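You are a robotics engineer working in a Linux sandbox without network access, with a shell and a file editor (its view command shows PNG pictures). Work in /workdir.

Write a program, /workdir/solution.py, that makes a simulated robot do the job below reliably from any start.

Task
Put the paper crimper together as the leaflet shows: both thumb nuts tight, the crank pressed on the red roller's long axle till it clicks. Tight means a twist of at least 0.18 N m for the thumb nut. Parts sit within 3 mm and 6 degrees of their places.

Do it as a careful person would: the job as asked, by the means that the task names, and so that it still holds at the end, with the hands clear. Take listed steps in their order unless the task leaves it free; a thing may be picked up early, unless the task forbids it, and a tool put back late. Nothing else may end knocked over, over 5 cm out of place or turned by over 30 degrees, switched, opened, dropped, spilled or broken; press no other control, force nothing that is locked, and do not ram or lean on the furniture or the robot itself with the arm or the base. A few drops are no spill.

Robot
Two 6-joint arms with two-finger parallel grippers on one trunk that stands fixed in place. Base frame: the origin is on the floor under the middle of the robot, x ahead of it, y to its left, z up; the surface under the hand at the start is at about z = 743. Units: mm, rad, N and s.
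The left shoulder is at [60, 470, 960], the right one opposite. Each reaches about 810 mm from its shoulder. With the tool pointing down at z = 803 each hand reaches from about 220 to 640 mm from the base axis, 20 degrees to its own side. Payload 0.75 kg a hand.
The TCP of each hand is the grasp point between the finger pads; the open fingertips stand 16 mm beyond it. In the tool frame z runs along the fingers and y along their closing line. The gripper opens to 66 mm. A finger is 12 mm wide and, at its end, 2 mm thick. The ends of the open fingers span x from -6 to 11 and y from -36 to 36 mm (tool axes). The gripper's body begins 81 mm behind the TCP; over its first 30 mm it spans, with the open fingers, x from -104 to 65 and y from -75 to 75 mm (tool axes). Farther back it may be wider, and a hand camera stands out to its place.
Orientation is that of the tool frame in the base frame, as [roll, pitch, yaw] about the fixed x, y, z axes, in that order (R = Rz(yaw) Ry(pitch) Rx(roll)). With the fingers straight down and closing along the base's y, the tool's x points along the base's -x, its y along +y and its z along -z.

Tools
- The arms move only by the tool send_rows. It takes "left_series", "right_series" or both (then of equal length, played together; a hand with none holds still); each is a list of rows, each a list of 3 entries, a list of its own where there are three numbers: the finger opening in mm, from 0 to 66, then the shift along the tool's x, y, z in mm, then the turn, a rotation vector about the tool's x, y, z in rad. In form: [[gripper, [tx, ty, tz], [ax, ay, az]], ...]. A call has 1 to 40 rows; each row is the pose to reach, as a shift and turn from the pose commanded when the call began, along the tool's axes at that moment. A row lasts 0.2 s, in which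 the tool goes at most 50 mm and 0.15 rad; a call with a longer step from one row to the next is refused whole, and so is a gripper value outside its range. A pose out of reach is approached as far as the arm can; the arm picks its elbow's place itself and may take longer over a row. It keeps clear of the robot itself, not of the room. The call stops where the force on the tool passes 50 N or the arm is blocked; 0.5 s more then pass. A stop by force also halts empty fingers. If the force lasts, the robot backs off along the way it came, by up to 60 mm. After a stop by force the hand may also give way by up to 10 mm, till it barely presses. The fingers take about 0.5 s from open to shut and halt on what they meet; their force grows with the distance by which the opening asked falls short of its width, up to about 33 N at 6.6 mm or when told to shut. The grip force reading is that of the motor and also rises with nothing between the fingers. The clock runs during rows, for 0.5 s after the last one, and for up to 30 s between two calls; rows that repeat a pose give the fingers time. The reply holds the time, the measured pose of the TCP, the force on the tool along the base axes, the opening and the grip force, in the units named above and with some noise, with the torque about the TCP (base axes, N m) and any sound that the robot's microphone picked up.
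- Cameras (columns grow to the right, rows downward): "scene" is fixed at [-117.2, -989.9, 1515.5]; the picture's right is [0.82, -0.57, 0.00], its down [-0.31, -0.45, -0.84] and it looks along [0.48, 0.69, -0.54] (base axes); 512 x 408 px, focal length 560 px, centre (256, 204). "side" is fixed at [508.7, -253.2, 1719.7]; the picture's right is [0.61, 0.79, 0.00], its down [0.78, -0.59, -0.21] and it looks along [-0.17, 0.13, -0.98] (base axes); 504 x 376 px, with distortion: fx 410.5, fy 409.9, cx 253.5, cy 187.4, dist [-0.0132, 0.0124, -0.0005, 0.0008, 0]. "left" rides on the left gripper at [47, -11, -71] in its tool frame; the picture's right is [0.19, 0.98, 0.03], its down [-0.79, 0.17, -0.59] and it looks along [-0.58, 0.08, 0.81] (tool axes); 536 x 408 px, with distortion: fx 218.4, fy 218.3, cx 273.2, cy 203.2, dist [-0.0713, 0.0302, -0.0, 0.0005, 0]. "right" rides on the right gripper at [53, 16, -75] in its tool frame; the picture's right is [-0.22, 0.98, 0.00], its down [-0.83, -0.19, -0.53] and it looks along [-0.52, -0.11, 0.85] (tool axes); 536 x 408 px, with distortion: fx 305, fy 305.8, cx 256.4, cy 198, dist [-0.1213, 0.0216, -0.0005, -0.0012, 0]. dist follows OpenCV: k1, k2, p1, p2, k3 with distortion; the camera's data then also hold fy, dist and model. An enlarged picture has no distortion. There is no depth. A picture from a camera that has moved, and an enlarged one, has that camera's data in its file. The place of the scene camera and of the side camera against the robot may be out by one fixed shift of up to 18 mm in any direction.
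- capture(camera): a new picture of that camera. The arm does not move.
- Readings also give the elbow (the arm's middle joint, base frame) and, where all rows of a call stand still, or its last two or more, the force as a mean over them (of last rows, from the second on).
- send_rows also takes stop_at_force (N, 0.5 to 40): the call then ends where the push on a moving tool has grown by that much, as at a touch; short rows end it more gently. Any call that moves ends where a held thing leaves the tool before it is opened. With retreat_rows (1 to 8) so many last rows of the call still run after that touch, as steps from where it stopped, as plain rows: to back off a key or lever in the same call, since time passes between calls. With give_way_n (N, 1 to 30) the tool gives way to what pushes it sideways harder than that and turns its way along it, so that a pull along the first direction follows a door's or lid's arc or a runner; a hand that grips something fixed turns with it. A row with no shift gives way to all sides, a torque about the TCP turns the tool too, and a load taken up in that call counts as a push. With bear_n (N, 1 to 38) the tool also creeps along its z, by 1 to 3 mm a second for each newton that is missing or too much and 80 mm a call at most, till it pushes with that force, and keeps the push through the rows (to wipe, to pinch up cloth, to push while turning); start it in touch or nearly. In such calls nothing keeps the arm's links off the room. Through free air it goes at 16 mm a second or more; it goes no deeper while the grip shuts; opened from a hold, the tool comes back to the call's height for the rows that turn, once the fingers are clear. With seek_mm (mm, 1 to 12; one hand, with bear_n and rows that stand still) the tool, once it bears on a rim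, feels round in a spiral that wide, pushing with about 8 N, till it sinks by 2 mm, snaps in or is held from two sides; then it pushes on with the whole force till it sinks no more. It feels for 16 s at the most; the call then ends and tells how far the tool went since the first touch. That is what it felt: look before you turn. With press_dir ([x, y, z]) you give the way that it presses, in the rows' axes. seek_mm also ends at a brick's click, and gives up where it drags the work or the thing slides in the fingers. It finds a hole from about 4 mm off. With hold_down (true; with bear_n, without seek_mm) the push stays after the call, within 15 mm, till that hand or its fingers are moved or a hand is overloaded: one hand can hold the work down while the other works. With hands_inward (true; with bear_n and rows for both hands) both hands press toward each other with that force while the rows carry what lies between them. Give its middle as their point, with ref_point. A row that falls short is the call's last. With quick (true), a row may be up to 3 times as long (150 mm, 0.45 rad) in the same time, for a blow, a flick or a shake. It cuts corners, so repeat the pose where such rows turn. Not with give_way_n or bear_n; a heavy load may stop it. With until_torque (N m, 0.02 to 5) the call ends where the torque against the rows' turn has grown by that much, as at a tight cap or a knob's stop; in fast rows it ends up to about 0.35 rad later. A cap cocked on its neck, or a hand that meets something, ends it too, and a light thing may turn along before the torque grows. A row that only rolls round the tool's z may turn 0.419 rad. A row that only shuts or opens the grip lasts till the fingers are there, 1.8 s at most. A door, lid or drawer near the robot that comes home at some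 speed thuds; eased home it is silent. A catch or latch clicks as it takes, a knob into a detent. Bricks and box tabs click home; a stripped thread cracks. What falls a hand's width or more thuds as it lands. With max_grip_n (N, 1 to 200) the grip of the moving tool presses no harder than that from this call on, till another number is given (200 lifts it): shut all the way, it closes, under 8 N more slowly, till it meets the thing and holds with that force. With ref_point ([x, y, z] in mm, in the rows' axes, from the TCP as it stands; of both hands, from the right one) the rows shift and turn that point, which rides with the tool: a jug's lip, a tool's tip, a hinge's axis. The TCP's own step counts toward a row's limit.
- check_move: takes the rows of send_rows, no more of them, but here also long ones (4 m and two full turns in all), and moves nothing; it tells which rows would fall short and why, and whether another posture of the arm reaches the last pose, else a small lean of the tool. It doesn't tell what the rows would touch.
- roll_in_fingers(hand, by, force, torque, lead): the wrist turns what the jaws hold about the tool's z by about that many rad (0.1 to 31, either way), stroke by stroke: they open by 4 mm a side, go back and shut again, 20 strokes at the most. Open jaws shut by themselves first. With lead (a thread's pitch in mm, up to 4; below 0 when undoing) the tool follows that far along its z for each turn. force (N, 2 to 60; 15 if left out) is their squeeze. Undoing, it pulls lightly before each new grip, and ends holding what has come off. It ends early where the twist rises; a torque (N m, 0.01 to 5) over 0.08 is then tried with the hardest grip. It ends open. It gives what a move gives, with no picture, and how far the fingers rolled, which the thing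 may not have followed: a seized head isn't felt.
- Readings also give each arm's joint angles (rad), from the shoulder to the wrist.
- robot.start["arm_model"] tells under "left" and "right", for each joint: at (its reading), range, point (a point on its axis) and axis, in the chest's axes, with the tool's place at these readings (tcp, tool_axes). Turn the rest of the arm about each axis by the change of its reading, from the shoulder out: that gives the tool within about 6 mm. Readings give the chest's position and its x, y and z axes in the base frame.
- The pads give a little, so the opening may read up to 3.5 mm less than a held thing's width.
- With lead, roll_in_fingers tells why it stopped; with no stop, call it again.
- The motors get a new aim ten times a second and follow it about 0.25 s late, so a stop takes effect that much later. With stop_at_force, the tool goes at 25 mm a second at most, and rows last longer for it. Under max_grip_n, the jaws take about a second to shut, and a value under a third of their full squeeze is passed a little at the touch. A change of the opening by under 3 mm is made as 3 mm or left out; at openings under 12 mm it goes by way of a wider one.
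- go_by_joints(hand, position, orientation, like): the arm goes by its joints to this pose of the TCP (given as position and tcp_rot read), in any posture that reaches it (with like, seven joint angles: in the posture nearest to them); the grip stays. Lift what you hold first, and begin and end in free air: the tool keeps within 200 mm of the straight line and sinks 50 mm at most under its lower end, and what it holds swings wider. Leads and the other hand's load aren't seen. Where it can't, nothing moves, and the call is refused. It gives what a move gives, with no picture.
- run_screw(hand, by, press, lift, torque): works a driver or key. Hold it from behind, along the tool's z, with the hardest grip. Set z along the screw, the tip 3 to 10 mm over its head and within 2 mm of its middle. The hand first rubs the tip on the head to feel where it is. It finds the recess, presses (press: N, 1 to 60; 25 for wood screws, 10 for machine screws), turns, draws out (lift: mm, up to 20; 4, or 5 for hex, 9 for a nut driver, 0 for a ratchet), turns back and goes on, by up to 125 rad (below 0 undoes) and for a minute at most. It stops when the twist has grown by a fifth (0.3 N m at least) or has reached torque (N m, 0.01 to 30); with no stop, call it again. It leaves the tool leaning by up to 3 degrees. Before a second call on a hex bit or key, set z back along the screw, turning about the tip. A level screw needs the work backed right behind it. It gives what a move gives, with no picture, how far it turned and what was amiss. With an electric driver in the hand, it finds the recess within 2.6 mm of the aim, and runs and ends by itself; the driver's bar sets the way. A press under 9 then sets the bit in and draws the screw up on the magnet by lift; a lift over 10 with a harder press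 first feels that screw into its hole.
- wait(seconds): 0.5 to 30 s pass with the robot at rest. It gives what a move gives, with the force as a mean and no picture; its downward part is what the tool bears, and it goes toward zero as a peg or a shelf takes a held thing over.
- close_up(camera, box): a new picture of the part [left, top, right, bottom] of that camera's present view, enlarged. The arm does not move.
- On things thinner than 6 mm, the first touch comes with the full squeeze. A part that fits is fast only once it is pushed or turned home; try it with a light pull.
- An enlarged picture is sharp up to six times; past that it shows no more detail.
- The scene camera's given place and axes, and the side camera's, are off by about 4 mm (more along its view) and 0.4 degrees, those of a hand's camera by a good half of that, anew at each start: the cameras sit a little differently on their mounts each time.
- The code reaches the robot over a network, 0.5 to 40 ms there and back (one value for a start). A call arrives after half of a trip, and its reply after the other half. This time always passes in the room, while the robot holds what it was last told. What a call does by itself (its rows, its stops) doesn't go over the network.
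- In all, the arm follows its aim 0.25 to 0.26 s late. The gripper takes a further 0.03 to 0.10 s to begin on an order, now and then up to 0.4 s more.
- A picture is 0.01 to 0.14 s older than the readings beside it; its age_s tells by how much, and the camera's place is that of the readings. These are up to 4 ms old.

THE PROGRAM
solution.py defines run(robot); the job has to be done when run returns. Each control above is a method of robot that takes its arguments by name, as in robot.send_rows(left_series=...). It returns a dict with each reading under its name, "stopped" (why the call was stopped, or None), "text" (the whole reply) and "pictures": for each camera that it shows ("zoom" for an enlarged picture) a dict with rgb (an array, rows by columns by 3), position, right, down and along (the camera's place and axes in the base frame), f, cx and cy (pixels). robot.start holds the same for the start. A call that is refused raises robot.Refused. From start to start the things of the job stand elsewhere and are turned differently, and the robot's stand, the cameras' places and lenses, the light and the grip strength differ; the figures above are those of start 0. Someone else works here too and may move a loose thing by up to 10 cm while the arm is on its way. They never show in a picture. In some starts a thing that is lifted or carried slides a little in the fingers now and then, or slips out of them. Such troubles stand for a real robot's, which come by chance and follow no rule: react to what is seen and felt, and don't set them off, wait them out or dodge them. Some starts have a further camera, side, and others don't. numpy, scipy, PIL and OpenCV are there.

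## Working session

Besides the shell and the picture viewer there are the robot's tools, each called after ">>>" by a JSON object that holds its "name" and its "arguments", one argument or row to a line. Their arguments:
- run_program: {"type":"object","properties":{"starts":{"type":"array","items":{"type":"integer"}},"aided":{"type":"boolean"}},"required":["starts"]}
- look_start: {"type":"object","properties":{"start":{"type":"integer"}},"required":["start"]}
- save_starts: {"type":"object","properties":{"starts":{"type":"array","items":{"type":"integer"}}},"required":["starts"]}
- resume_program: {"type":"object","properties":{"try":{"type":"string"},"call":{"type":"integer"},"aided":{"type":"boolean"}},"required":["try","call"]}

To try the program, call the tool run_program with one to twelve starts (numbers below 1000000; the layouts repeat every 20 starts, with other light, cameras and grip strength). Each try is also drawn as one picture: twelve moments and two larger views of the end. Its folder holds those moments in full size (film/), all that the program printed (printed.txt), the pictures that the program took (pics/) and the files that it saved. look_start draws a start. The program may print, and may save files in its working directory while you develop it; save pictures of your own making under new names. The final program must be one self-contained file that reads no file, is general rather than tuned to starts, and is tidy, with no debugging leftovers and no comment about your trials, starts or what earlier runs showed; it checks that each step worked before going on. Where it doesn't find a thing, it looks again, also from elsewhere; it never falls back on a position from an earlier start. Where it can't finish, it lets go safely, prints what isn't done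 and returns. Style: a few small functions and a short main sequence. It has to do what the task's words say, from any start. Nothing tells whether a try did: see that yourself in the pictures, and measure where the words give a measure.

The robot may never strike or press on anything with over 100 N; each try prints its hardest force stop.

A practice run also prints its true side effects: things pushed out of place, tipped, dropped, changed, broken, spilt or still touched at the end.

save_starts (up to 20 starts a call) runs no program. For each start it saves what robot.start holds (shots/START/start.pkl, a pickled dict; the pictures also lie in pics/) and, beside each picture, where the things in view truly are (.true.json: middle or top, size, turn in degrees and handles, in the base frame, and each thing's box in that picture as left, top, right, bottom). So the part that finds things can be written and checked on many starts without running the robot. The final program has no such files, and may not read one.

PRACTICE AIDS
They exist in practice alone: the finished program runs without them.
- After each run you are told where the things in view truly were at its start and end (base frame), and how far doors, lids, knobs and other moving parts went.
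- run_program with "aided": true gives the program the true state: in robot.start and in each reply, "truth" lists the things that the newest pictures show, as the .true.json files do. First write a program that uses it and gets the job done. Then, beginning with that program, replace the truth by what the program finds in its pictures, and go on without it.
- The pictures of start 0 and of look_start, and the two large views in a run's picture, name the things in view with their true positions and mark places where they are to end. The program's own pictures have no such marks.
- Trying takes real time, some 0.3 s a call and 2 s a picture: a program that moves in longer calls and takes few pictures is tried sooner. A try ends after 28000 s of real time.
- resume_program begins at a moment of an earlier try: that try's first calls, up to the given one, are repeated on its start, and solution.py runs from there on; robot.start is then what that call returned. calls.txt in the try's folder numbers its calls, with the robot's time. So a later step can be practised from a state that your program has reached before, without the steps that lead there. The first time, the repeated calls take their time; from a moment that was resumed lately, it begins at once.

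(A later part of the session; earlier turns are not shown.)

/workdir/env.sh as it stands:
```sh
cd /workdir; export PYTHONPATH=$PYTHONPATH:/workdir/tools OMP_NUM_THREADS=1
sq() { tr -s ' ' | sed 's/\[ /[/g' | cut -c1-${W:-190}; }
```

```bash
. /workdir/env.sh; cd /workdir; cat src/e_arm.py src/f_parts.py; grep -n -A28 "^def press_on" src_029/j_skills.py
```

```text
# -------------------------------------------------------------------------------------------------------- arms

OPEN = 66.0
PLAY = doubt(0.3, 0.002)
# A joint's aim has to lead it: to bear the arm's weight, to overcome friction, and to press with a torque.
WEIGHT = np.array([0, -12, 5, 0, -4, 0]) / 1000
FRICTION = np.array([2.6, 14, 6, 2.6, 3.5, 3.5]) / 1000
STIFFNESS = np.array([80, 400, 300, 100, 150, 8]) * 1000
FOREARM = Shape([box(BLACK, (-32, 32), (-32, 32), (0, 300))], 10)
ELBOW_ROOM = Shape([lathe(BLACK, 2, ((-280, 90), (-190, 125), (-60, 125), (10, 60)), sides=10)], 15)


class Mishap(Exception):
    """Something didn't go as planned."""


def expect(condition, otherwise):
    if not condition:
        raise Mishap(otherwise)


def pose_from(x, y, z, position):
    return placed(turn(turn_vector(np.c_[x, y, z])), np.array(position))


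def camera_reading(picture):
    return pose_from(picture["right"], picture["down"], picture["along"], picture["position"])


class Arm:
    """One arm. Joint angles are the motors' readings; poses are where the hand truly is, as far as that is known."""

    def __init__(self, bench, name):
        robot, belief = bench.robot, bench.belief
        self.bench, self.robot, self.belief, self.name = bench, robot, belief, name
        model = robot.start["arm_model"][name]
        points = np.array([*np.array(model["point"])[[1, 3, 5]], model["tcp"]])
        self.shoulder = points[0] + np.round(robot.start["chest position"])
        self.lengths = norm(np.diff(points, axis=0), axis=1)
        self.offsets = belief.add((0.015, 0.015, 0.025, 0.05, 0.05, 0.05))
        self.flex = belief.add((0.006, 0.006, 0.006))
        self.base = belief.add((3, 3, 3))
        self.mount_error = belief.add((2.5, 2.5, 2.5, 0.006, 0.006, 0.006))
        self.play = belief.add(np.sqrt(PLAY.diagonal()))
        self.q, self.lead, self.opening, self.gazes, self.haven = np.zeros(6), WEIGHT, OPEN, [], None
        self.read(robot.start)
        self.aim, self.lens = self.q, robot.start["pictures"][name]
        self.mount = inv(self.links(self.q)[-1]) @ camera_reading(self.lens)
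        self.home = self.solve(shift(self.shoulder + (240, 0, 110)) @ turn(np.pi * Y))

    def links(self, q):
        """The poses of elbow and tool."""
        upper, fore, hand = self.lengths
        elbow = shift(self.shoulder) @ turn(q[0] * Z) @ turn(q[1] * Y) @ shift(upper * Z) @ turn(q[2] * Y)
        return elbow, elbow @ shift(fore * Z) @ turn(q[3] * Z) @ turn(q[4] * Y) @ shift(hand * Z) @ turn(q[5] * Z)

    def solve(self, tool):
        """The joint angles for a tool pose, or for a stack of them."""
        upper, fore, hand = self.lengths
        wrist = tool[..., :3, 3] - hand * tool[..., :3, 2] - self.shoulder
        bend = np.arccos(np.clip(((wrist ** 2).sum(-1) - upper ** 2 - fore ** 2) / (2 * upper * fore), -1, 1))
        pitch = np.arccos(unit(wrist)[..., 2]) + np.arctan2(upper * np.sin(bend), fore + upper * np.cos(bend))
        out = unit(wrist * (1, 1, 0))
        along, side = np.sin(pitch)[..., None] * out + np.cos(pitch)[..., None] * Z, np.cross(Z, out)
        R = np.stack([np.cross(side, along), side, along], -2) @ tool[..., :3, :3]
        return np.stack([heading(out), pitch - bend, bend, heading(R[..., 2]), np.arccos(np.clip(R[..., 2, 2], -1, 1)),
                         heading(R[..., 2, :] * (-1, 1, 1))], -1)

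    def joint_errors(self, q):
        loads = np.sin([q[1], q[1] + q[2], q[1] + q[2] + q[4]]) * self.belief.x[self.flex]
        return self.belief.x[self.offsets] + (0, loads[0], loads[1], 0, loads[2], 0)

    def pose(self, q=None):
        q, x = self.q if q is None else q, self.belief.x
        return nudged(shift(x[self.base]) @ self.links(q + self.joint_errors(q))[-1], x[self.play])

    def angles(self, pose):
        q = self.solve(nudged(shift(-self.belief.x[self.base]) @ pose, -self.belief.x[self.play]))
        return q - self.joint_errors(q - self.joint_errors(q))

    def strain(self, tools):
        """How awkward each of these tool poses is; infinite where the arm can't take it."""
        waist, lean, bend, twist, pitch, roll = np.moveaxis(self.solve(tools) - self.belief.x[self.offsets], -1, 0)
        tilt = np.arccos(np.clip(-tools[..., 2, 2], -1, 1))
        able = (abs(waist) < 2) & (abs(lean) < 1.4) & (bend > 0.4) & (bend < 2.5) & (abs(twist) < 1.25) & (tilt < 0.9)
        able &= (pitch > 0.3) & (pitch < np.where(abs(roll) > 2.1, 1.65, 2.05)) & (abs(roll) < 2.85)
        near_ends = np.maximum([(lean - 1.25) / 0.1, (0.85 - bend) / 0.3, (0.55 - pitch) / 0.2], 0)
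        return np.where(able, (tilt / 0.5) ** 2 + (near_ends ** 2).sum(0) + (roll / 2.9) ** 4, np.inf)

    def eye(self):
        """The camera's pose in the tool's axes."""
        return nudged(self.mount, self.belief.x[self.mount_error])

    def camera(self):
        return self.pose() @ self.eye()

    def hand(self, width):
        return hand_shape(round(width), tuple(gap(np.eye(4), self.mount)))

    def bodies(self, tool, width):
        return [(self.hand(width), tool), (FOREARM, self.links(self.solve(tool))[0])]

    def note(self, tool):
        q = self.solve(tool)
        self.belief.fade(self.play, np.exp(-norm(q - self.q) / 0.7), PLAY)
        self.q = q

    def read(self, reply):
        roll, pitch, yaw = reply[self.name + "_tcp_rot"]
        self.note(shift(reply[self.name + "_position"]) @ turn(yaw * Z) @ turn(pitch * Y) @ turn(roll * X))
        self.width, self.posture = reply[self.name + "_gripper_width"], reply[self.name + "_joint angles"]
        self.twist = -self.links(self.q)[-1][:3, 2] @ reply[self.name + "_moment"]

    def zoom(self, points):
        """A close-up that takes in these points, given in the camera's axes."""
        size, (k1, k2, *_) = np.array(self.lens["rgb"].shape[1::-1]), self.lens.get("dist", (0, 0))
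        flat = points[:, :2] / np.maximum(points[:, 2:], 1)
        r2 = np.minimum((flat ** 2).sum(1, keepdims=True), 2)
        pixels = np.clip((self.lens["cx"], self.lens["cy"]) + self.lens["f"] * flat * (1 + k1 * r2 + k2 * r2 ** 2), 0, size)
        half = size * max((np.ptp(pixels, axis=0) / size).max(), 1 / 6) / 2
        middle = np.clip((pixels.min(0) + pixels.max(0)) / 2, half, size - half)
        corners = np.r_[middle - half, middle + half].round().astype(int).tolist()
        picture = self.robot.close_up(camera=self.name, box=corners)["pictures"]["zoom"]
        self.note(camera_reading(picture) @ inv(self.mount))
        return View(picture)

    def send(self, aims, **options):
        """Plays a list of joint aims as rows; tells whether one of the options ended them early."""
        for first in range(0, len(aims), 40):
            back = inv(self.links(self.aim)[-1])
            steps = [back @ self.links(q)[-1] for q in aims[first:first + 40]]
            rows = [[float(self.opening), T[:3, 3].tolist(), turn_vector(T).tolist()] for T in steps]
            reply = self.bench.read(self.robot.send_rows(**{self.name + "_series": rows}, **options))
            stop = reply["stopped"] or ("out of reach" if "out of reach" in reply["text"] else None)
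            self.aim = aims[first + len(rows) - 1]
            if stop or "seek_mm" in options:
                for arm in self, self.bench.other(self):
                    arm.anchor(arm.q)
            if stop and (not options or "left the tool" in stop):
                raise Mishap(f"the {self.name} arm stopped: {stop}")
            if stop:
                return True
        return False

    def rows_between(self, start, end, pace=1.0):
        """Joint aims from start to end, short enough for one row each."""
        tools = [self.links(q)[-1] for q in np.linspace(start, end, 6)]
        steps = np.array([gap(A, B) for A, B in zip(tools, tools[1:])])
        count = 5 * max(norm(steps[:, :3], axis=1).max() / 44, norm(steps[:, 3:], axis=1).max() / 0.14) / pace
        return list(np.linspace(start, end, int(count) + 2)[1:])

    def learn_lead(self, start, senses):
        """Learns from a free move, which took the joints from start in these senses, how far their aims have to lead."""
        gain = np.interp(norm(self.q - start), (0, 0.1), (0.33, 0.6))
        self.lead = self.lead + gain * (self.aim - self.q - self.lead - FRICTION * senses)

    def move(self, *stops, pace=1.0):
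        """Goes through free air by way of these joint angles."""
        start = [self.q, *stops][-2]
        senses = np.tanh((stops[-1] - start) / 0.0005)
        aims = [self.aim] + [q + self.lead + FRICTION * senses for q in stops]
        rows = [q for a, b in zip(aims, aims[1:]) for q in self.rows_between(a, b, pace)]
        self.send(rows[:-1] + self.rows_between([self.aim, *rows][-2], rows[-1], 0.4))
        self.learn_lead(start, senses)

    def glide(self, pose, pace=0.2, free=True):
        """Goes straight to a pose."""
        now, start = self.pose(), self.q
        way = gap(now, pose)
        count = int(max(norm(way[:3]) / 44, norm(way[3:]) / 0.14) / pace) + 1
        path = np.unwrap([self.angles(nudged(now, way * share)) for share in np.linspace(0, 1, count + 1)], axis=0)
        senses = np.tanh(np.gradient(path, axis=0) * count / 0.0005)
        aims = path + self.lead + FRICTION * senses
        self.send(self.rows_between(self.aim, aims[0]) + list(aims[1:]))
        if free:
            self.learn_lead(start, senses[-1])

    def settle(self, pose, across, along, axis=Z):
        """Glides to a pose again and again, till the hand is that near it across and along the axis."""
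        lead = self.lead
        for _ in range(6):
            miss = (self.pose() - pose)[:3, 3]
            if abs(miss @ axis) < along and norm(np.cross(miss, axis)) < across:
                return
            self.glide(pose)
        self.lead = lead

    def press(self, force):
        """Presses with that force on what the hand touches."""
        slopes = [(self.pose(self.q + 1e-4 * joint) - self.pose())[:3, 3] / 1e-4 for joint in np.eye(6)]
        torques = np.dot(slopes, force)
        aim = self.q + self.lead + torques / STIFFNESS + FRICTION * np.tanh(torques / 1000)
        self.send(self.rows_between(self.aim, aim, 0.2))

    def roll(self, angle, step=0.4, **options):
        turns = np.linspace(0, angle, int(abs(angle) / step) + 2)[1:]
        return self.send([self.aim + (0, 0, 0, 0, 0, a) for a in turns], **options)

    def grip(self, opening):
        self.opening = opening
        self.send([self.aim] * 2)

    def anchor(self, q):
        """Gives an absolute command close by. After it the aim is known again, which any arm's stop shifts."""
        self.aim = self.q
        tool = self.links(q + self.lead)[-1]
        angles = [np.arctan2(tool[2, 1], tool[2, 2]), -np.arcsin(tool[2, 0]), heading(tool[:3, 0])]
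        with suppress(self.robot.Refused):
            self.bench.read(self.robot.go_by_joints(hand=self.name, position=tool[:3, 3].tolist(),
                                                    orientation=np.array(angles).tolist(), like=list(self.posture)))
            self.aim = q + self.lead
# ------------------------------------------------------------------------------------------------------- parts


@dataclass(eq=False)
class Kind:
    """What is known about a sort of part, at the kit's nominal size."""
    shape: Shape
    paint: int                  # It is spotted by a patch of this paint,
    patch: float                # of this radius,
    heart: tuple = (0, 0, 0)    # about this point.
    faces: tuple = (Z,)         # It lies with one of these directions up,
    yaws: tuple = (0,)          # and looks different at each of these yaws.
    spin: int = None            # It is round about this axis.
    trust: float = 0.3          # Its model's edges count this much,
    proof: float = 0.56         # and to know it, this share of them has to be met.
    holds: tuple = ()           # It is gripped at a point, along a closing line, over a width, at a toll,
    depth: float = 6            # with the fingertips this far past the point.
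    seats: tuple = ()           # It belongs at one of these poses in the frame,
    way: tuple = (0, 0, 1)      # comes in from this side
    entry: float = 0            # and first meets the frame this far from its seat,
    ends: tuple = (0,)          # at these places along its x.
    leans: tuple = ((0,), (0,))  # There the hand has room with these slopes along the frame's x and y.


def turned(pose, axis, count):
    return [pose @ turn(angle * axis) for angle in around(count)]


def round_holds(places, width, count, most):
    """Holds on a cylinder about x, with closing lines up to most steps off the level."""
    return [((x, 0, 0), turn(2 * np.pi * k / count * X)[:3, 1], width, abs(x - places[0]) / 10)
            for x in places for k in range(-most, most + 1)]


BOTH_ENDS = (-UPRIGHT_X, UPRIGHT_X)
ROUGH = 4.0  # The toll of a hold that serves to carry a part but not to fit it.
FRAME = Kind(frame_shape(), TEAL, 45, (0, 0, 30), yaws=around(24), trust=1,
             holds=[((0, -34.4, 62), Y, 31.3, 0)] + [((x, 0, 66), Y, 36.6, 5) for x in BOTH_ENDS])
RED_ROLLER = Kind(roller_shape(RED, 94), RED, 18, yaws=around(24), spin=0, trust=0.15,
                  holds=round_holds((0, -12, 12), 30, 30, 3), depth=5, seats=turned(shift(RED_Z * Z), X, 30),
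                  entry=POST_TOP + 4 - RED_Z, ends=BOTH_ENDS, leans=((-0.2, 0, 0.2), (0.45,)))
YELLOW_ROLLER = Kind(roller_shape(YELLOW, 74.6), YELLOW, 18, yaws=around(12, np.pi), spin=0, trust=0.15,
                     holds=round_holds((0,), 30, 30, 3), depth=7,
                     seats=[T for end in turned(shift(YELLOW_Z * Z), Z, 2) for T in turned(end, X, 30)],
                     entry=POST_TOP + 4 - YELLOW_Z, ends=BOTH_ENDS, leans=((-0.36, 0, 0.36), (-0.2, 0.2)))
BLOCK = Kind(block_shape(), BRASS, 11, faces=(Z, X, Y, -Z, -X, -Y), yaws=around(16), trust=0.7, proof=0.64,
             holds=[((0, 0, 8), X, 18.5, 0), ((0, 0, 0), Z, 24.4, 0), ((6, 0, 3), Y, 17.7, ROUGH), ((-6, 0, 3), Y, 17.7, ROUGH),
                    ((0, 0, 3), unit(Y + X), 25, 1.5 * ROUGH), ((0, 0, 3), unit(Y - X), 25, 1.5 * ROUGH)],
             seats=turned(shift(UPRIGHT_X, 0, POST_TOP - 12.15), Z, 2), entry=24.4, leans=((0,), (-0.5, 0, 0.5)))
BRIDGE = Kind(bridge_shape(), TEAL, 25, yaws=around(16, np.pi), proof=0.64,
              holds=[((x, 0, z), turn(tilt * X + yaw * Z)[:3, 1], 40 + 18 * abs(yaw), np.abs([x, z, tilt, yaw]) @ (0.05, 0.4, 14, 10))
                     for x in (0, -14, 14) for z in (0, 3.5) for tilt in (0, -0.13, 0.13) for yaw in (0, -0.45, 0.45)], depth=7,
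              seats=turned(shift((POST_TOP + 4.1) * Z), Z, 2), entry=STUD_TOP - POST_TOP, ends=BOTH_ENDS, leans=((-0.5, 0, 0.5), (0,)))
NUT = Kind(nut_shape(), BLACK, 13, faces=(Z, -Z, X), yaws=around(8), spin=2,
           holds=[((0, 0, z), turn(angle * Z)[:3, 0], 26, toll) for z, toll in ((2, 0), (-1.5, 2)) for angle in around(6, np.pi)],
           seats=turned(shift(UPRIGHT_X, STUD_Y, BRIDGE_TOP + THREAD + 7), Z, 12), entry=STUD_TOP - BRIDGE_TOP - THREAD)
CRANK = Kind(crank_shape(), ORANGE, 11, (26, 34, 0), (Z, -Z), around(16), trust=0.2,
             holds=round_holds((-4.5,), 18, 24, 2) + [((22, 34, 0), Y, 18, ROUGH), ((0, 0, 0), X, 20.3, 1.5 * ROUGH)], depth=4.5,
             seats=turned(shift(88, 0, RED_Z), X, 24), way=(1, 0, 0), entry=16.5, leans=((0.58,), (-0.3, 0, 0.3)))


class Part:
    """A piece of the kit. Its pose is estimated against what bears it: the board, a hand or the frame."""

    def __init__(self, belief, board, name, kind):
        self.belief, self.name, self.kind, self.shape = belief, name, kind, kind.shape
        self.error = belief.add(np.zeros(6))
        self.found, self.bearer, self.offset = False, board, np.eye(4)
        self.setbacks = 0  # So often no way to its seat was found.

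    def pose(self):
        return self.bearer.pose() @ nudged(self.offset, self.belief.x[self.error])

    def assume(self, bearer, pose, spread):
        self.found, self.bearer, self.offset = True, bearer, inv(bearer.pose()) @ pose
        self.belief.fade(self.error, 0, spread)

    def loosen(self, spread):
        self.belief.P[self.error, self.error] += spread

    def pass_to(self, bearer, spread):
        offset = inv(bearer.pose()) @ self.pose()
        self.belief.replace(self.error, lambda: gap(offset, inv(bearer.pose()) @ self.pose()))
        self.bearer, self.offset = bearer, offset
        self.loosen(spread)


# ------------------------------------------------------------------------------------------------------- board

CELL = 2.5
GRID = np.moveaxis(np.mgrid[100:850:CELL, -750:750:CELL, 0:1], 0, -1)[:, :, 0]
STAND = Shape([box(BLACK, (-100, 172), (-650, 650), (600, 835))], 30)
TABLE = Shape([box(BLACK, (0, 1000), (-900, 900), (-100, 0))], 300)
LEAFLET = Shape([(WHITE, np.array([(x + 0.65 * z, y, z) for x in (20, 300) for y in (-380, 380) for z in (45, 275)]))], 15)


def cells(points):
    """The column and row of the grid under each point."""
    return ((points - GRID[0, 0]) / CELL)[..., 1::-1]


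def lookup(chart, points):
    column, row = np.moveaxis(cells(points).round().astype(int), -1, 0)
    return chart[np.clip(row, 0, len(chart) - 1), np.clip(column, 0, len(chart.T) - 1)]


class Board:
    """The purple board: its height, its outline and where it is bare. The leaflet leans behind its far edge."""

    def __init__(self, belief):
        self.belief, self.height = belief, belief.add((8,))
        self.bare = np.zeros(GRID.shape[:2], bool)
        self.inside = np.zeros(GRID.shape[:2])
        self.far_edge = shift(440 * X)
        self.snags = np.zeros((0, 3))  # Here fingertips have come down on something.

    def pose(self):
        return shift(0, 0, 750 + self.belief.x[self.height])

    def walls(self):
        return [(STAND, np.eye(4)), (LEAFLET, self.pose() @ self.far_edge)]

    def note(self, above, visible):
        """Takes in a picture that is laid out on the grid."""
        r, g, b = np.moveaxis(above.logs, 2, 0)
        purple = visible & (b - g > 0.15) & (b - r > 0) & (r - g > -0.25 * (b - g))
        self.bare |= ndimage.binary_erosion(purple)
        patches, count = ndimage.label(ndimage.binary_dilation(ndimage.binary_opening(self.bare, iterations=3), iterations=2))
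        if count:
            largest = patches == np.bincount(patches[patches > 0]).argmax()
            corners = cv2.boxPoints(cv2.minAreaRect(np.float32(GRID[largest][:, :2]))).astype(float)
            yaw = (heading(corners[1] - corners[0]) + np.pi / 4) % (np.pi / 2) - np.pi / 4
            middle = shift(corners.mean(0), 0) @ turn(yaw * Z)
            half = abs(carry(inv(middle), np.r_[corners[0], 0]))
            self.inside = (half - abs(carry(inv(middle), GRID)))[..., :2].min(-1)
            if half[0] > 140 and half[1] > 250:
                self.far_edge = middle @ shift(half[0] * X)
195:def press_on(bench, arm, seat):
196-    """Feels the crank onto the axle and pushes it, ever harder, till it clicks. The other hand leans against the push."""
197-    frame, crank, first = bench.frame, bench.crank, 12
198-    bench.sounds.clear()
199-    for force in (first, 16, 20, 24, 28, 33, 38):
200-        axle, off = frame.pose()[:3, 0], gap(frame.pose() @ seat, crank.pose())
201-        bench.other(arm).press(min(force - 5, 14) * axle - 30 * Z)
202-        if force == first:
203-            arm.send([arm.aim] * 2, bear_n=force, seek_mm=4, press_dir=(-axle @ arm.pose()[:3, :3]).tolist())
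204-        else:
205-            expect(off[0] < 12 and norm(off[1:3]) < 4.5 and norm(off[4:]) < 0.22, "the crank has missed the axle")
206-            arm.press(-force * axle)
207-        frame.loosen(level_doubt(frame.pose(), 4, 0, 0.04, 0))
208-        bench.track(arm, frame)
209-        if bench.sounds:
210-            break
211-        watch(bench, arm, crank)
212-    arm.press(0 * Z)
213-    expect(bench.sounds[-1:] == ["snap"], "the crank hasn't clicked")
214-
215-
216-def sits(bench, part, sunk=(0,)):
217-    """Tells by looking whether a part that was let go in the frame is in its seat; a nut may have sunk from there."""
218-    frame, let_go = bench.frame, inv(bench.frame.pose()) @ part.pose()
219-    arm = bench.arm_for(part.pose()[:3, 3])
220-    seats = np.vstack([shift(-bench.scale() * depth * Z) @ free_seats(bench, part) for depth in sunk])
221-    seat = min(seats, key=lambda seat: norm(gap(seat, let_go) / TOLERANCE))
222-    for look in range(4):
223-        part.assume(frame, frame.pose() @ (seat if look < 2 or part is bench.crank else let_go), doubt(2, 0.04))
```

```bash
. /workdir/env.sh; cd /workdir; cat src/g_bench.py; cat tools/build.py; cat exp/res.py exp/weak.py; cat exp/t41.py
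```

```text
# ------------------------------------------------------------------------------------------------------- bench


class Bench:
    """All that is known about the work place."""

    def __init__(self, robot):
        self.robot, self.belief, self.sounds = robot, Belief(), []
        self.arms = [Arm(self, name) for name in ("left", "right")]
        self.size, self.board = self.belief.add((0.025,)), Board(self.belief)
        kinds = {"frame": FRAME, "red roller": RED_ROLLER, "yellow roller": YELLOW_ROLLER, "bridge": BRIDGE, "crank": CRANK,
                 "first block": BLOCK, "second block": BLOCK, "first nut": NUT, "second nut": NUT}
        self.parts = [Part(self.belief, self.board, *item) for item in kinds.items()]
        self.frame, self.red, self.yellow, self.bridge, self.crank = self.parts[:5]
        self.blocks, self.nuts = self.parts[5:7], self.parts[7:]

    def read(self, reply):
        for arm in self.arms:
            arm.read(reply)
        self.sounds += re.findall("snap|pop", str(reply.get("heard")))
        return reply

    def clicked(self):
        return self.sounds[-1:] == ["snap"]

    def other(self, arm):
        return self.arms[arm is self.arms[0]]

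    def twins(self, part):
        return [other for other in self.parts if other.kind is part.kind and other is not part]

    def held_by(self, arm):
        return [part for part in self.parts if part.bearer is arm]

    def arm_for(self, point):
        """The nearest arm with an empty hand."""
        return min(self.arms, key=lambda arm: (len(self.held_by(arm)), norm(point - arm.shoulder)))

    def scale(self):
        return 0.96 + self.belief.x[self.size][0]

    def sized(self, pose):
        return pose @ np.diag([self.scale()] * 3 + [1])

    def heart(self, part):
        return carry(self.sized(part.pose()), np.array(part.kind.heart))

    def seen_from(self, arm, pose):
        """A pose in the camera's axes, measured in the kit's own millimetres."""
        T = inv(arm.camera()) @ pose
        return placed(T, T[:3, 3] / self.scale())

    def bodies(self, *but):
        parts = [(part.shape, self.sized(part.pose())) for part in self.parts if part.found and part not in but]
        return parts + [body for arm in self.arms if arm not in but for body in arm.bodies(arm.pose(), arm.width)]

    def cover(self, arm, *but):
        """A test of which points, as seen_from gives them, lie behind something."""
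        camera, bodies = self.sized(arm.camera()), self.bodies(*but)
        return lambda points: behind(bodies, camera[:3, 3], carry(camera, points))

    def free_room(self, part, overhang=0):
        """How far each cell of the grid is from the board's edge and from anything on it but this part."""
        def footprint(other):
            return cv2.convexHull(np.int32(cells(carry(self.sized(other.pose()), other.shape.corners)).round()))
        free = np.uint8(self.board.bare | (self.board.inside < 12))
        if part.bearer is self.board:
            cv2.polylines(cv2.fillConvexPoly(free, footprint(part), 1), [footprint(part)], True, 1, 7)
        for other in self.parts:
            if other.found and other.bearer is self.board and other is not part:
                cv2.fillConvexPoly(free, footprint(other), 0)
        return CELL * ndimage.distance_transform_edt(free & (self.board.inside > -overhang))

    def take_in(self, relative, found, expected, spread, trust=1.0):
        """Learns from a fit of the pose relative() that began with this expectation."""
        values, axes = np.linalg.eigh(found.information)
        weights = axes.T[values > 1e-4] * np.sqrt(values[values > 1e-4, None])
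        pull = np.linalg.pinv(weights.T) @ np.linalg.solve(spread, gap(expected, found.pose))
        self.belief.learn(lambda: trust ** 0.5 * (weights @ gap(found.pose, relative()) - pull))

    def calibrate(self, arm):
        """Learns from the fingertips how the camera sits on its hand; tells whether they showed well enough."""
        def relative():
            return inv(arm.eye())
        tips = Shape(finger_solids(arm.width, (FINGERTIP, (-24, (-16.2, 15.9), (4.0, 19.8)))), 1.0)
        expected, spread = relative(), self.belief.spread(relative)
        view = arm.zoom(carry(expected, box(BLACK, (-15, 20), (-45, 45), (-12, 22))[1]))
        found = fit(view, tips, expected, expected, spread, lambda points: carry(arm.eye(), points)[:, 2] < -18, 10)
        if found.met > 0.6:
            found.information = inv(inv(found.information) + doubt(0.2, 0.006))
            self.take_in(relative, found, expected, spread)
        return found.met > 0.6

    def track(self, arm, part):
        """Measures a part near where it is believed to be. Tells whether it is there, or None if that doesn't show."""
        def relative():
            return self.seen_from(arm, part.pose())
        expected, tight, hidden = relative(), self.belief.spread(relative), self.cover(arm, part)
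        slack = level_doubt(part.pose(), 4, 1, 0.1, 0.01) if part.bearer is self.board else doubt(3, 0.08)
        blur, px = np.sqrt(np.trace(tight[:3, :3]) / 3), 1 / norm(expected[:3, 3])
        corners = carry(expected, part.shape.corners)
        view = arm.zoom(np.vstack([corners + (2 * blur + 10) * side for side in (X, -X, Y, -Y)]))
        px *= view.f
        starts = [(expected, 0.6 * blur + 0.4), (expected, 0.6 * blur + 1.6)]
        starts += [(T, 1.5) for T in slide(view, part.shape, part.kind.paint, [expected], hidden, (2.5 * blur + 8) * px)]
        fits = [fit(view, part.shape, T, expected, tight + slack, hidden, width * px) for T, width in starts]
        found = fits[np.argmax([found.met - 0.04 * k for k, found in enumerate(fits)])]
        if found.met < 0.48 or found.shown < 0.08:
            return False if fits[0].shown > 0.15 and fits[0].met < 0.34 else None
        if part.kind.spin is not None:
            found.information[3 + part.kind.spin] = found.information[:, 3 + part.kind.spin] = 0
        trust = part.kind.trust * min(1, 0.04 + 4 * np.mean(found.edge.paints != STEEL))  # Steel mirrors the board.
        off, information = gap(expected, found.pose), trust * found.information
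        if off @ np.linalg.solve(np.eye(6) + information @ tight, information @ off) > 25:
            part.loosen(slack + np.outer(off, off))
        self.take_in(relative, found, expected, tight + slack, trust)
        return True

    def rate(self, arm, part, poses, left_out=lambda points: False):
        """How well the picture shows the part at each of these poses; some of its points may be left out."""
        seen, hidden = [self.seen_from(arm, T) for T in poses], self.cover(arm, part)
        view = arm.zoom(np.vstack([carry(T, 1.1 * part.shape.corners) for T in seen]))
        return [fit(view, part.shape, T, T, doubt(1.5, 0.02), lambda p: hidden(p) | left_out(carry(inv(T), p)),
                    1.5 * view.f / T[2, 3]).met for T in seen]

    def orient(self, arm, part):
        """Finds out which way round a part lies that looks nearly the same after half a turn; tells whether that showed."""
        poses = turned(part.pose(), Z, 2)
        kept, reverse = self.rate(arm, part, poses, lambda points: part.shape.distances(points * (-1, -1, 1)).min(1) < 1)
        if reverse > max(kept + 0.3, 0.58):
            part.assume(part.bearer, poses[1], level_doubt(poses[1], 3, 0.5, 0.03, 0.003))
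            return True
        return kept > max(reverse + 0.3, 0.58 if part is self.frame else 0.4)

    def examine(self, arm, part, point):
        """The best fit of a part that lies in any way with its heart near the point."""
        kind, camera, hidden = part.kind, arm.camera(), self.cover(arm, part)
        middle = self.seen_from(arm, shift(point))[:3, 3]
        span = norm(part.shape.corners - kind.heart, axis=1).max()
        view = arm.zoom(middle + (1.2 * span + 15) * np.array([X, -X, Y, -Y]))
        px, starts = view.f / middle[2], [self.seen_from(arm, part.pose())] if part.found else []
        for face, reach in itertools.product(kind.faces[:4], (max(0.5 * span, 10), 2.5)[:1 + part.found]):
            lying = [shift(point) @ turn(yaw * Z) @ face_up(face) for yaw in kind.yaws]
            poses = [self.seen_from(arm, T) @ shift(-np.array(kind.heart)) for T in lying]
            poses = poses[:1] if kind.spin is not None and face[kind.spin] else poses
            starts += slide(view, part.shape, kind.paint, poses, hidden, px * reach)[:len(poses) // 4 + 1]
        tilt = 0.25 if self.aloft(part, point) else 0.03
        fits = [fit(view, part.shape, T, T, level_doubt(camera @ T, 15, 10, 0.3, tilt), hidden, 0.05 * span * px + 1)
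                for T in starts]
        fits = [found for found in fits if found.met and has_paint(view, found.edge, kind.paint)]
        return max(fits, key=lambda found: found.met + 0.02 * ((camera @ found.pose)[2, 2] > 0.7),
                   default=SimpleNamespace(met=0))

    def aloft(self, part, points):
        """At which of these points the part would lie on the frame."""
        within = (abs(carry(inv(self.sized(self.frame.pose())), points)) < FRAME.shape.corners.max(0) + 3)[..., :2].all(-1)
        return within & (self.frame.found and part is not self.frame)

    def adopt(self, arm, part, found):
        """Takes a part to lie as that fit shows it. The bridge may lie on rests; what is beside the board lies lower."""
        pose = arm.camera() @ placed(found.pose, found.pose[:3, 3] * self.scale())
        if self.aloft(part, pose[:3, 3]):
            height, tilt = 20, 0.2
        else:
            flat = part is self.frame or part is not self.bridge and lookup(self.board.inside, pose[:3, 3]) > 15
            pose, (height, tilt) = self.resting(part, pose), (0.3, 0.003) if flat else (6, 0.04)
        part.assume(self.board, pose, level_doubt(pose, 50, height, 0.5, tilt))
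        self.take_in(lambda: self.seen_from(arm, part.pose()), found, found.pose, np.eye(6), 0.2 * part.kind.trust)
        for twin in self.twins(part):
            twin.found &= twin.bearer is not self.board or norm(self.heart(twin) - self.heart(part)) > 28

    def resting(self, part, pose):
        """The nearest pose in which the part lies flat on the board."""
        face = max(part.kind.faces, key=lambda face: pose[2, :3] @ face)
        pose = placed(swing(pose[:3, :3] @ face, Z) @ pose, pose[:3, 3])
        pose[2, 3] = self.board.pose()[2, 3] - self.scale() * (part.shape.corners @ face).min()
        return pose

    def lay(self, part):
        """Takes a part to have been let go on the board."""
        pose = self.resting(part, part.pose())
        part.assume(self.board, pose, level_doubt(pose, 3, 0.3, 0.06, 0.003))
import sys,glob
src='\n\n'.join(open(f).read() for f in sorted(glob.glob('/workdir/src/[a-z]_*.py')))
if len(sys.argv)>1:
    src+=open('/workdir/tools/dev.py').read()
    for f in sys.argv[1:]:
        if f.endswith('.pkl'):
            import base64,zlib; src+='\n_SNAP=%r\n'%base64.b64encode(open(f,'rb').read())
        elif f!='dev': src+='\n'+open(f).read()
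    src+='\nrun=_wrap(run)\n'
compile(src,'solution.py','exec')
open('/workdir/solution.py','w').write(src)
print(len(src.split('\n')),'lines')
_G['tries']=4
def run(robot):
    bench,_=restore(robot)
    to_do=[p for p in [bench.red, bench.yellow, *bench.blocks, bench.bridge, *bench.nuts, bench.crank] if p.bearer is not bench.frame]
    for _ in range(_G.get('steps',1)):
        persist(bench, fit_next, to_do); to_do.pop(0)
        if not to_do: break
    park(bench,*bench.arms)
@_around(globals(),'press_on')
def _(f,b,arm,seat):
    b.sounds.clear(); axle=b.frame.pose()[:3,0]
    for d in (10,7,4): arm.glide(tool_for(arm,b.crank,shift(d*axle)@b.frame.pose()@seat),0.1,free=False)
    say('ON',gap(b.frame.pose()@seat,b.crank.pose())*DEG)
import sys,re; sys.path+=['/workdir/tools']
from off import *
for a in sys.argv[1:]:
    r,s,c0,c1=map(int,a.split(':')); d=f'/workdir/runs/{r:03d}_start{s}'
    b=bench_from(sorted(glob.glob(f'/workdir/runs/*_start{s}/snap_at_crank.pkl'))[-1])
    D=pickle.load(open(d+'/log.pkl','rb')); print(a)
    for c in range(c0,c1+1):
        e=D['log'][c-1]; m=e.get('move')
        if not m or m['parts']['crank'][1]!=m['arm']: continue
        F=m['parts']['frame'][0]; G=inv(F)@m['parts']['crank'][0]
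        print(' ',c,(G[:3,3]-b.scale()*np.array([88,0,RED_Z])).round(1),'axis',G[1:3,0].round(2),'F',(np.array(e['reply'][m['arm']+'_force'])@F[:3,:3]).round(),'w',e['reply'][m['arm']+'_gripper_width'],e['reply'][m['arm']+'_grip_force'])
```

```bash
. /workdir/env.sh; cd /workdir; ls runs | tail -40; cat tools/dev.py; cat tools/ev; cat tools/lg
```

```text
022_start134
022_start135
022_start136
022_start137
022_start141
022_start151
023_start161
023_start163
023_start166
023_start168
023_start171
023_start176
023_start178
023_start179
024_start178
025_start178
026_start168
027_start171
028_start163
029_start180
029_start182
029_start184
029_start185
029_start187
029_start188
029_start189
029_start190
029_start196
029_start198
030_start180
031_start200
031_start210
031_start212
031_start213
031_start214
031_start215
031_start217
031_start218
031_start219
031_start238


# ---- development logging
import pickle as _pk, time as _tm, traceback as _tb, builtins as _bi
np.set_printoptions(precision=1, suppress=True, linewidth=200, legacy='1.25')
_LOG=[]; _FITS=[]; _TXT=open('log.txt','w'); _G={}; DEG=np.array([1,1,1,57.3,57.3,57.3])
def say(*a):
    _bi.print(f'[{len(_LOG)}]',*a,file=_TXT,flush=True)
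def print(*a): say('PRINT',*a); _bi.print(*a)
class _Logged:
    def __init__(s,robot): s.r=robot; s.start=robot.start; s.Refused=robot.Refused
    def __getattr__(s,n):
        def f(**k):
            try: r=getattr(s.r,n)(**k)
            except s.Refused as x: say('TEXT refused',n,str(x)[:200]); raise
            e={a:b for a,b in r.items() if a!='pictures'}
            e['pictures']={c:{a:b for a,b in p.items() if a!='rgb'} for c,p in r.get('pictures',{}).items()}
            _LOG.append(dict(call=n,args=k,reply=e,cpu=_tm.process_time()))
            for p in r.get('pictures',{}).values(): p['call']=len(_LOG)
            if r.get('truth'): _G['truth']=r['truth']
            _G['last']=r
            extra=[l for l in r['text'].split('\n') if not l.startswith(('time_s','left_','right_','chest','left joints','right joints','truth','stops so far'))]
            if n not in('close_up','capture') and extra: say('TEXT','|'.join(extra).replace('; the commanded pose is now the measured one','*')[:300])
            return r
        return f
def _around(owner,name):
    def deco(g):
        f=owner[name] if isinstance(owner,dict) else getattr(owner,name)
        h=lambda *a,**k: g(f,*a,**k)
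        owner.__setitem__(name,h) if isinstance(owner,dict) else setattr(owner,name,h)
    return deco if (name in owner if isinstance(owner,dict) else hasattr(owner,name)) else (lambda g:None)
@_around(View,'__init__')
def _(f,s,p): f(s,p); s.call=p.get('call')
@_around(globals(),'fit')
def _(f0,view,shape,start,expected,spread,hidden,width):
    f=f0(view,shape,start,expected,spread,hidden,width)
    b=_G.get('bench'); name=next((p.name for p in b.parts if p.shape is shape),'other') if b else '?'
    f.rec=dict(call=view.call,name=name,start=start,expected=expected,spread=spread,pose=f.pose,met=f.met,shown=f.shown,width=width,bodies=getattr(hidden,'bodies',[]),used=False,cam=getattr(hidden,'cam',None))
    _FITS.append(f.rec); _G['fit']=f
    return f
@_around(Bench,'cover')
def _(f,s,arm,*but):
    h=f(s,arm,*but); h.cam=cam=s.sized(arm.camera())
    h.bodies=[(p.name,inv(s.sized(p.pose()))@cam) for p in s.parts if p.found and p not in but]+[(round(a.width),inv(a.pose())@cam) for a in s.arms if a not in but]
    return h
@_around(Bench,'__init__')
def _(f,s,robot): _G['bench']=s; f(s,robot); s.left,s.right=s.arms
@_around(Bench,'take_in')
def _(f,s,relative,found,expected,spread,trust=1):
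    found.rec['used']=True; off=gap(relative(),found.pose); tight=s.belief.spread(relative); I=trust*found.information
    chi=off@np.linalg.solve(np.eye(6)+I@tight,I@off); found.rec['chi']=chi
    f(s,relative,found,expected,spread,trust)
    say(f" saw {found.rec['name'].replace('first ','')} met {found.met:.2f} shown {found.shown:.2f} chi {chi:.0f} off",off*DEG)
@_around(Bench,'track')
def _(f,s,arm,part,*a,**k):
    n=len(_FITS); ok=f(s,arm,part,*a,**k)
    if not ok: say(f" MISSED {ok} {part.name} by {arm.name}",[f"{r['met']:.2f}/{r['shown']:.2f}" for r in _FITS[n:]])
    return ok
@_around(Bench,'examine')
def _(f,s,arm,part,point,*a):
    r=f(s,arm,part,point,*a); _G.setdefault('exams',[]).append(dict(name=part.name,point=point,rec=getattr(r,'rec',None)))
    say(' examine',part.name,point.round(),f"{r.met:.2f} {getattr(r,'shown',0):.2f}"); return r
@_around(Arm,'send')
def _(f,s,aims,**k):
    a0,q0=s.aim.copy(),s.q.copy()
    try: return f(s,aims,**k)
    finally:
        b=_G['bench']; _LOG[-1]['move']=dict(arm=s.name,a0=a0,q0=q0,aims=np.array(aims),q=s.q.copy(),tool=s.pose(),lead=s.lead,parts={p.name:(p.pose(),getattr(p.bearer,'name','board')) for p in b.parts if p.found})
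def truth(word,near=None):
    c=[t for t in _G.get('truth',[]) if word in t['name']]
    return min(c,key=lambda t:0 if near is None else norm(np.array(t['centre'])-near)) if c else None
def snap(tag,**k):
    b=_G['bench']; own=[b.board]+b.arms+b.parts
    S=dict(call=len(_LOG)+_G.get('call0',0),start=_G['start0'],x=b.belief.x.copy(),P=b.belief.P.copy(),k=k,sounds=list(b.sounds),
        arms=[{n:getattr(a,n) for n in('q','aim','lead','haven','opening','width','gazes')} for a in b.arms],
        parts=[(own.index(p.bearer),p.offset,p.found) for p in b.parts],
        board={n:(v.astype(np.float32) if v.size>99 and v.dtype==float else v) for n,v in vars(b.board).items() if isinstance(v,np.ndarray)})
    import zlib; open(f'snap_{tag}.pkl','wb').write(zlib.compress(_pk.dumps(S))); say('SNAP',tag,S['call'])
def restore(robot,data=None):
    import base64,zlib
    S=_pk.loads(zlib.decompress(data or base64.b64decode(_SNAP))); robot.start=_G['start0']=S['start']; _G['call0']=S['call']
    b=Bench(robot); own=[b.board]+b.arms+b.parts; b.belief.x,b.belief.P=S['x'],S['P']; b.sounds+=S['sounds']
    for a,v in zip(b.arms,S['arms']): vars(a).update(v)
    for p,(k,o,f) in zip(b.parts,S['parts']): p.bearer,p.offset,p.found=own[k],o,f
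    vars(b.board).update(S['board']); return b,S['k']
def _wrap(main):
    def run(robot):
        _G['truth']=robot.start.get('truth',[]); _G['start0']={**robot.start,'pictures':{c:{**p,'rgb':np.zeros(p['rgb'].shape[:2]+(1,),np.uint8)} for c,p in robot.start.get('pictures',{}).items()}}
        try: main(_Logged(robot))
        except Exception: say(_tb.format_exc()); _bi.print('EXC',_tb.format_exc()[-90:])
        finally:
            say('cpu',_tm.process_time())
            st={a:b for a,b in robot.start.items() if a!='pictures'}; st['pictures']={c:{a:b for a,b in p.items() if a!='rgb'} for c,p in robot.start['pictures'].items()}
            _pk.dump(dict(start=st,log=_LOG,fits=_FITS,extra=_G.get('extra'),exams=_G.get('exams')),open('log.pkl','wb'))
    return run
def _miss(arm,T):
    A=arm.pose(); return np.r_[A[:3,3]-T[:3,3],turn_vector(A@inv(T))]*DEG
@_around(globals(),'persist')
def _(f,b,step,*a,**k):
    tag='at'+''.join('_'+(p[0] if isinstance(p,list) else p).name.replace(' ','') for p in a)
    if a and (step.__name__!='arrange' or len(a[0]) in(1,8)): snap(tag)
    return f(b,step,*a,**{**k,**({'tries':_G['tries']} if 'tries' in _G else {})})
@_around(globals(),'plan')
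def _(f,b,p):
    m=f(b,p); say('PLAN',p.name,m.arm.name,p.pose()[:3,3],'up',p.pose()[2,:3],'w',round(m.width,1),'rough'*int(m.rough),'lean',-57*(p.pose()@m.grasp)[:2,2],-57*((m.place if m.seat is None else m.seat)@m.grasp)[:2,2],'seat' if m.seat is not None else 'place',m.place[:2,3].round()); return m
@_around(globals(),'slide_frame')
def _(f,b,path):
    d=lambda T:(T[:2,3].round(),round(np.degrees(heading(T[:3,0]))))
    say('SLIDE',*d(b.frame.pose()),'to',*d(path[-1]),len(path)); f(b,path); say('SLID',*d(b.frame.pose()))
@_around(Arm,'glide')
def _(f,s,T,*a,**k):
    f(s,T,*a,**k); say('  glide',_miss(s,T),np.round(_G['last'][s.name+'_force']))
@_around(Arm,'grip')
def _(f,s,o): f(s,o); o or say('  grip',s.width)
@_around(Arm,'roll')
def _(f,s,a,*r,**k):
    o=f(s,a,*r,**k); a<0 or say('  roll',round(s.q[5],2),round(s.twist,2)); return o
@_around(globals(),'sits')
def _(f,b,p,*r):
    A=Part.assume; L=[]
    def spy(s,*a): L.append(inv(b.frame.pose())@p.pose()); A(s,*a)
    Part.assume=spy
    try: ok=f(b,p,*r)
    finally: Part.assume=A
    say('SITS',p.name,ok,'let go at',gap(p.offset,L[0])*DEG,'seen',gap(p.offset,L[-1] if ok else inv(b.frame.pose())@p.pose())*DEG); return ok
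@_around(Bench,'rate')
def _(f,s,arm,p,*a):
    r=f(s,arm,p,*a); say(' rate',p.name,(100*np.array(r)).astype(int)); return r
@_around(Arm,'press')
def _(f,s,F):
    A=s.pose(); f(s,F)
    if norm(F)>15: say('  press',_miss(s,A),np.round(_G['last'][s.name+'_force']))
@_around(Arm,'anchor')
def _(f,s,q):
    A=s.pose(); f(s,q)
    if q is not s.home: say('  anchor',_miss(s,A),'REFUSED'*bool(norm(s.aim-q-s.lead)>1e-9),np.round(_G['last'].get(s.name+'_force',0)))
#!/bin/bash
# main events of a run
W=${W:-175} /workdir/tools/lg "$@" | grep -E "PLAN|SLID|SITS.*False|PRINT|MISSED False|Error|TEXT" | grep -v "torque grew" | sed 's/up \[-\?0. -\?0. 1.\] //; s/-0\. /0 /g; s/\. / /g; s/\.\]/]/g; s/ w [0-9.]* / /; s/the \(left\|right\) tool went since the first touch//; s/stopped in row//'
#!/bin/bash
# lg RUN START [from] [to]
cat /workdir/runs/$(printf %03d $((10#$1)))_*start$2/log.txt | tr -s ' ' | sed 's/\[ /[/g; s/ \]/]/g; s/\(\.[0-9][0-9]\)[0-9]\+/\1/g' | awk -F'[][]' -v a=${3:-0} -v b=${4:-99999} '/^\[[0-9]+\]/{n=$2} n>=a&&n<=b' | cut -c1-${W:-170}
```

```bash
. /workdir/env.sh; cd /workdir; for r in 029_start180 029_start182 029_start184 029_start185 029_start187 029_start188 029_start189 029_start190 029_start196 029_start198 031_start200 031_start210 031_start212 031_start213 031_start214 031_start215 031_start217 031_start218 031_start219 031_start238; do R=${r%%_*}; S=${r##*start}; c=$(tools/lg $R $S | grep "SNAP at_crank" | awk '{print $4}'); echo "== $r"; [ -n "$c" ] && W=330 tools/ev $R $S $c | grep -E "PLAN crank.* seat|TEXT|PRINT" | sed 's/.*lean \[[^]]*\]/lean/' | cut -c1-210; done
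```

```text
== 029_start180
lean [19.5 -0] seat [334 -26]
[729] TEXT : [0.3, -2.9, 3.2]
[742] PRINT Trouble: the crank has missed the axle
lean [19.5 -0] seat [338 -27]
[783] PRINT Trouble: the fingers don't get round the crank
lean [19.5 0] seat [338 -27]
[832] TEXT : [0.2, -1.1, 0.4]
[858] TEXT  2 (left hand): the arm was blocked (hand on something outside)*
[860] PRINT Trouble: the left arm stopped:  2 (left hand): the arm was blocked (hand on something outside); the commanded pose is now the measured one
lean [19.5 -13.9] seat [345 -39]
[955] TEXT : [13.0, -7.3, 1.4]|heard: snap| 2 (left hand): it sank and bears again, or is held from two sides*
== 029_start182
lean [19.5 -13.9] seat [309 4]
[691] TEXT : [3.2, -14.4, 0.2]|heard: snap| 2 (left hand): it sank and bears again, or is held from two sides*
== 029_start184
lean [19.5 -13.9] seat [326 66]
[1009] TEXT : [5.1, -15.6, -0.3]|heard: snap| 2 (left hand): it sank and bears again, or is held from two sides*
== 029_start185
lean [19.5 -0] seat [385 18]
[814] TEXT : [5.4, -17.0, 1.2]|heard: snap| 2 (left hand): it sank and bears again, or is held from two sides*
== 029_start187
lean [28.5 -12.8] seat [349 36]
[662] TEXT : [0.6, -0.7, 0.3]|heard: snap| 2 (left hand): it sank and bears again, or is held from two sides*
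== 029_start188
lean [19.5 -13.9] seat [322 -28]
[709] PRINT Trouble: the fingers don't get round the crank
lean [19.5 -13.9] seat [322 -27]
[784] TEXT : [0.3, -1.3, -0.4]|heard: snap| 2 (left hand): it sank and bears again, or is held from two sides*
== 029_start189
lean [19.5 -13.9] seat [340 48]
[724] TEXT : [0.6, -1.1, 0.2]|heard: snap| 2 (left hand): it sank and bears again, or is held from two sides*
== 029_start190
lean [28.5 -12.8] seat [368 -156]
[817] PRINT Trouble: the fingers don't get round the crank
lean [28.5 -12.8] seat [368 -156]
[867] TEXT left hand out of reach, approached as far as the arm can: row 2 (row 2: joint 2 at its end (1 is at the shoulder); short by 0.0 mm and 0.0 rad)|: [10.4, -14.8, -4.6]| 2 (left hand): it sank and bears
[871] PRINT Trouble: the crank isn't where it was
lean [28.5 -12.8] seat [368 -156]
[916] PRINT Trouble: the fingers don't get round the crank
lean [28.5 -12.8] seat [369 -157]
[946] PRINT Trouble: the fingers don't get round the crank
lean [28.5 -12.8] seat [368 -157]
[978] PRINT Trouble: the fingers don't get round the crank
lean [28.5 -12.8] seat [368 -156]
[1029] TEXT left hand out of reach, approached as far as the arm can: row 2 (row 2: joint 2 at its end (1 is at the shoulder); short by 0.0 mm and 0.0 rad)|: [13.4, -12.3, -1.4]|heard: snap| 2 (left hand): it s
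== 029_start196
lean [19.5 13.9] seat [260 -182]
[951] TEXT : [4.7, 14.5, 0.6]| 2 (right hand): it sank and bears again, or is held from two sides*
[965] TEXT heard: snap
== 029_start198
== 031_start200
lean [19.5 -0] seat [333 -18]
[761] TEXT : [-2.0, -1.0, 0.6]
[778] TEXT heard: snap
== 031_start210
lean [28.5 -12.8] seat [357 -41]
[834] TEXT : [0.8, -1.3, 0.2]|heard: snap| 2 (left hand): it sank and bears again, or is held from two sides*
== 031_start212
lean [19.5 -13.9] seat [287 57]
[665] TEXT : [0.2, -2.6, 0.9]|heard: snap| 2 (left hand): it sank and bears again, or is held from two sides*
== 031_start213
lean [28.5 -0] seat [384 -104]
[872] TEXT : [1.3, -2.5, 0.3]|heard: snap| 2 (left hand): it sank and bears again, or is held from two sides*
== 031_start214
lean [19.5 -13.9] seat [340 36]
[697] TEXT : [0.5, -0.5, 0.9]|heard: snap| 2 (left hand): it sank and bears again, or is held from two sides*
== 031_start215
lean [19.5 -13.9] seat [283 14]
[710] TEXT : [0.2, -1.1, 1.0]
[714] PRINT Trouble: the crank has missed the axle
lean [19.5 -13.9] seat [282 12]
[778] TEXT : [2.3, -1.9, 1.8]|heard: snap| 2 (left hand): it sank and bears again, or is held from two sides*
== 031_start217
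lean [19.5 -13.9] seat [310 68]
[704] TEXT : [0.5, -1.0, 1.5]|heard: snap| 2 (left hand): it sank and bears again, or is held from two sides*
== 031_start218
lean [28.5 -0] seat [348 -144]
[902] TEXT : [1.6, -3.1, -0.4]|heard: snap| 2 (left hand): it sank and bears again, or is held from two sides*
== 031_start219
lean [19.5 -13.9] seat [329 77]
[701] TEXT : [-4.2, -1.6, 1.6]
[864] PRINT Trouble: not found: crank
[984] PRINT Trouble: not found: crank
[1096] PRINT Trouble: not found: 
lean [19.5 -13.9] seat [339 11]
[1197] TEXT : [8.5, -11.8, 1.9]| 2 (left hand): it sank and bears again, or is held from two sides*
lean [19.5 -13.9] seat [367 2]
[1306] TEXT : [0.9, -0.3, 7.6]
lean [28.5 -12.8] seat [367 -1]
[1420] TEXT : [2.8, -2.2, 1.9]
[1424] PRINT Trouble: the crank has missed the axle
lean [19.5 -13.9] seat [368 -3]
[1485] TEXT : [5.0, -4.6, 1.2]|heard: snap| 2 (left hand): it sank and bears again, or is held from two sides*
== 031_start238
lean [28.5 -0] seat [355 -139]
[961] TEXT : [0.5, -1.1, 0.3]|heard: snap| 2 (left hand): it sank and bears again, or is held from two sides*
```

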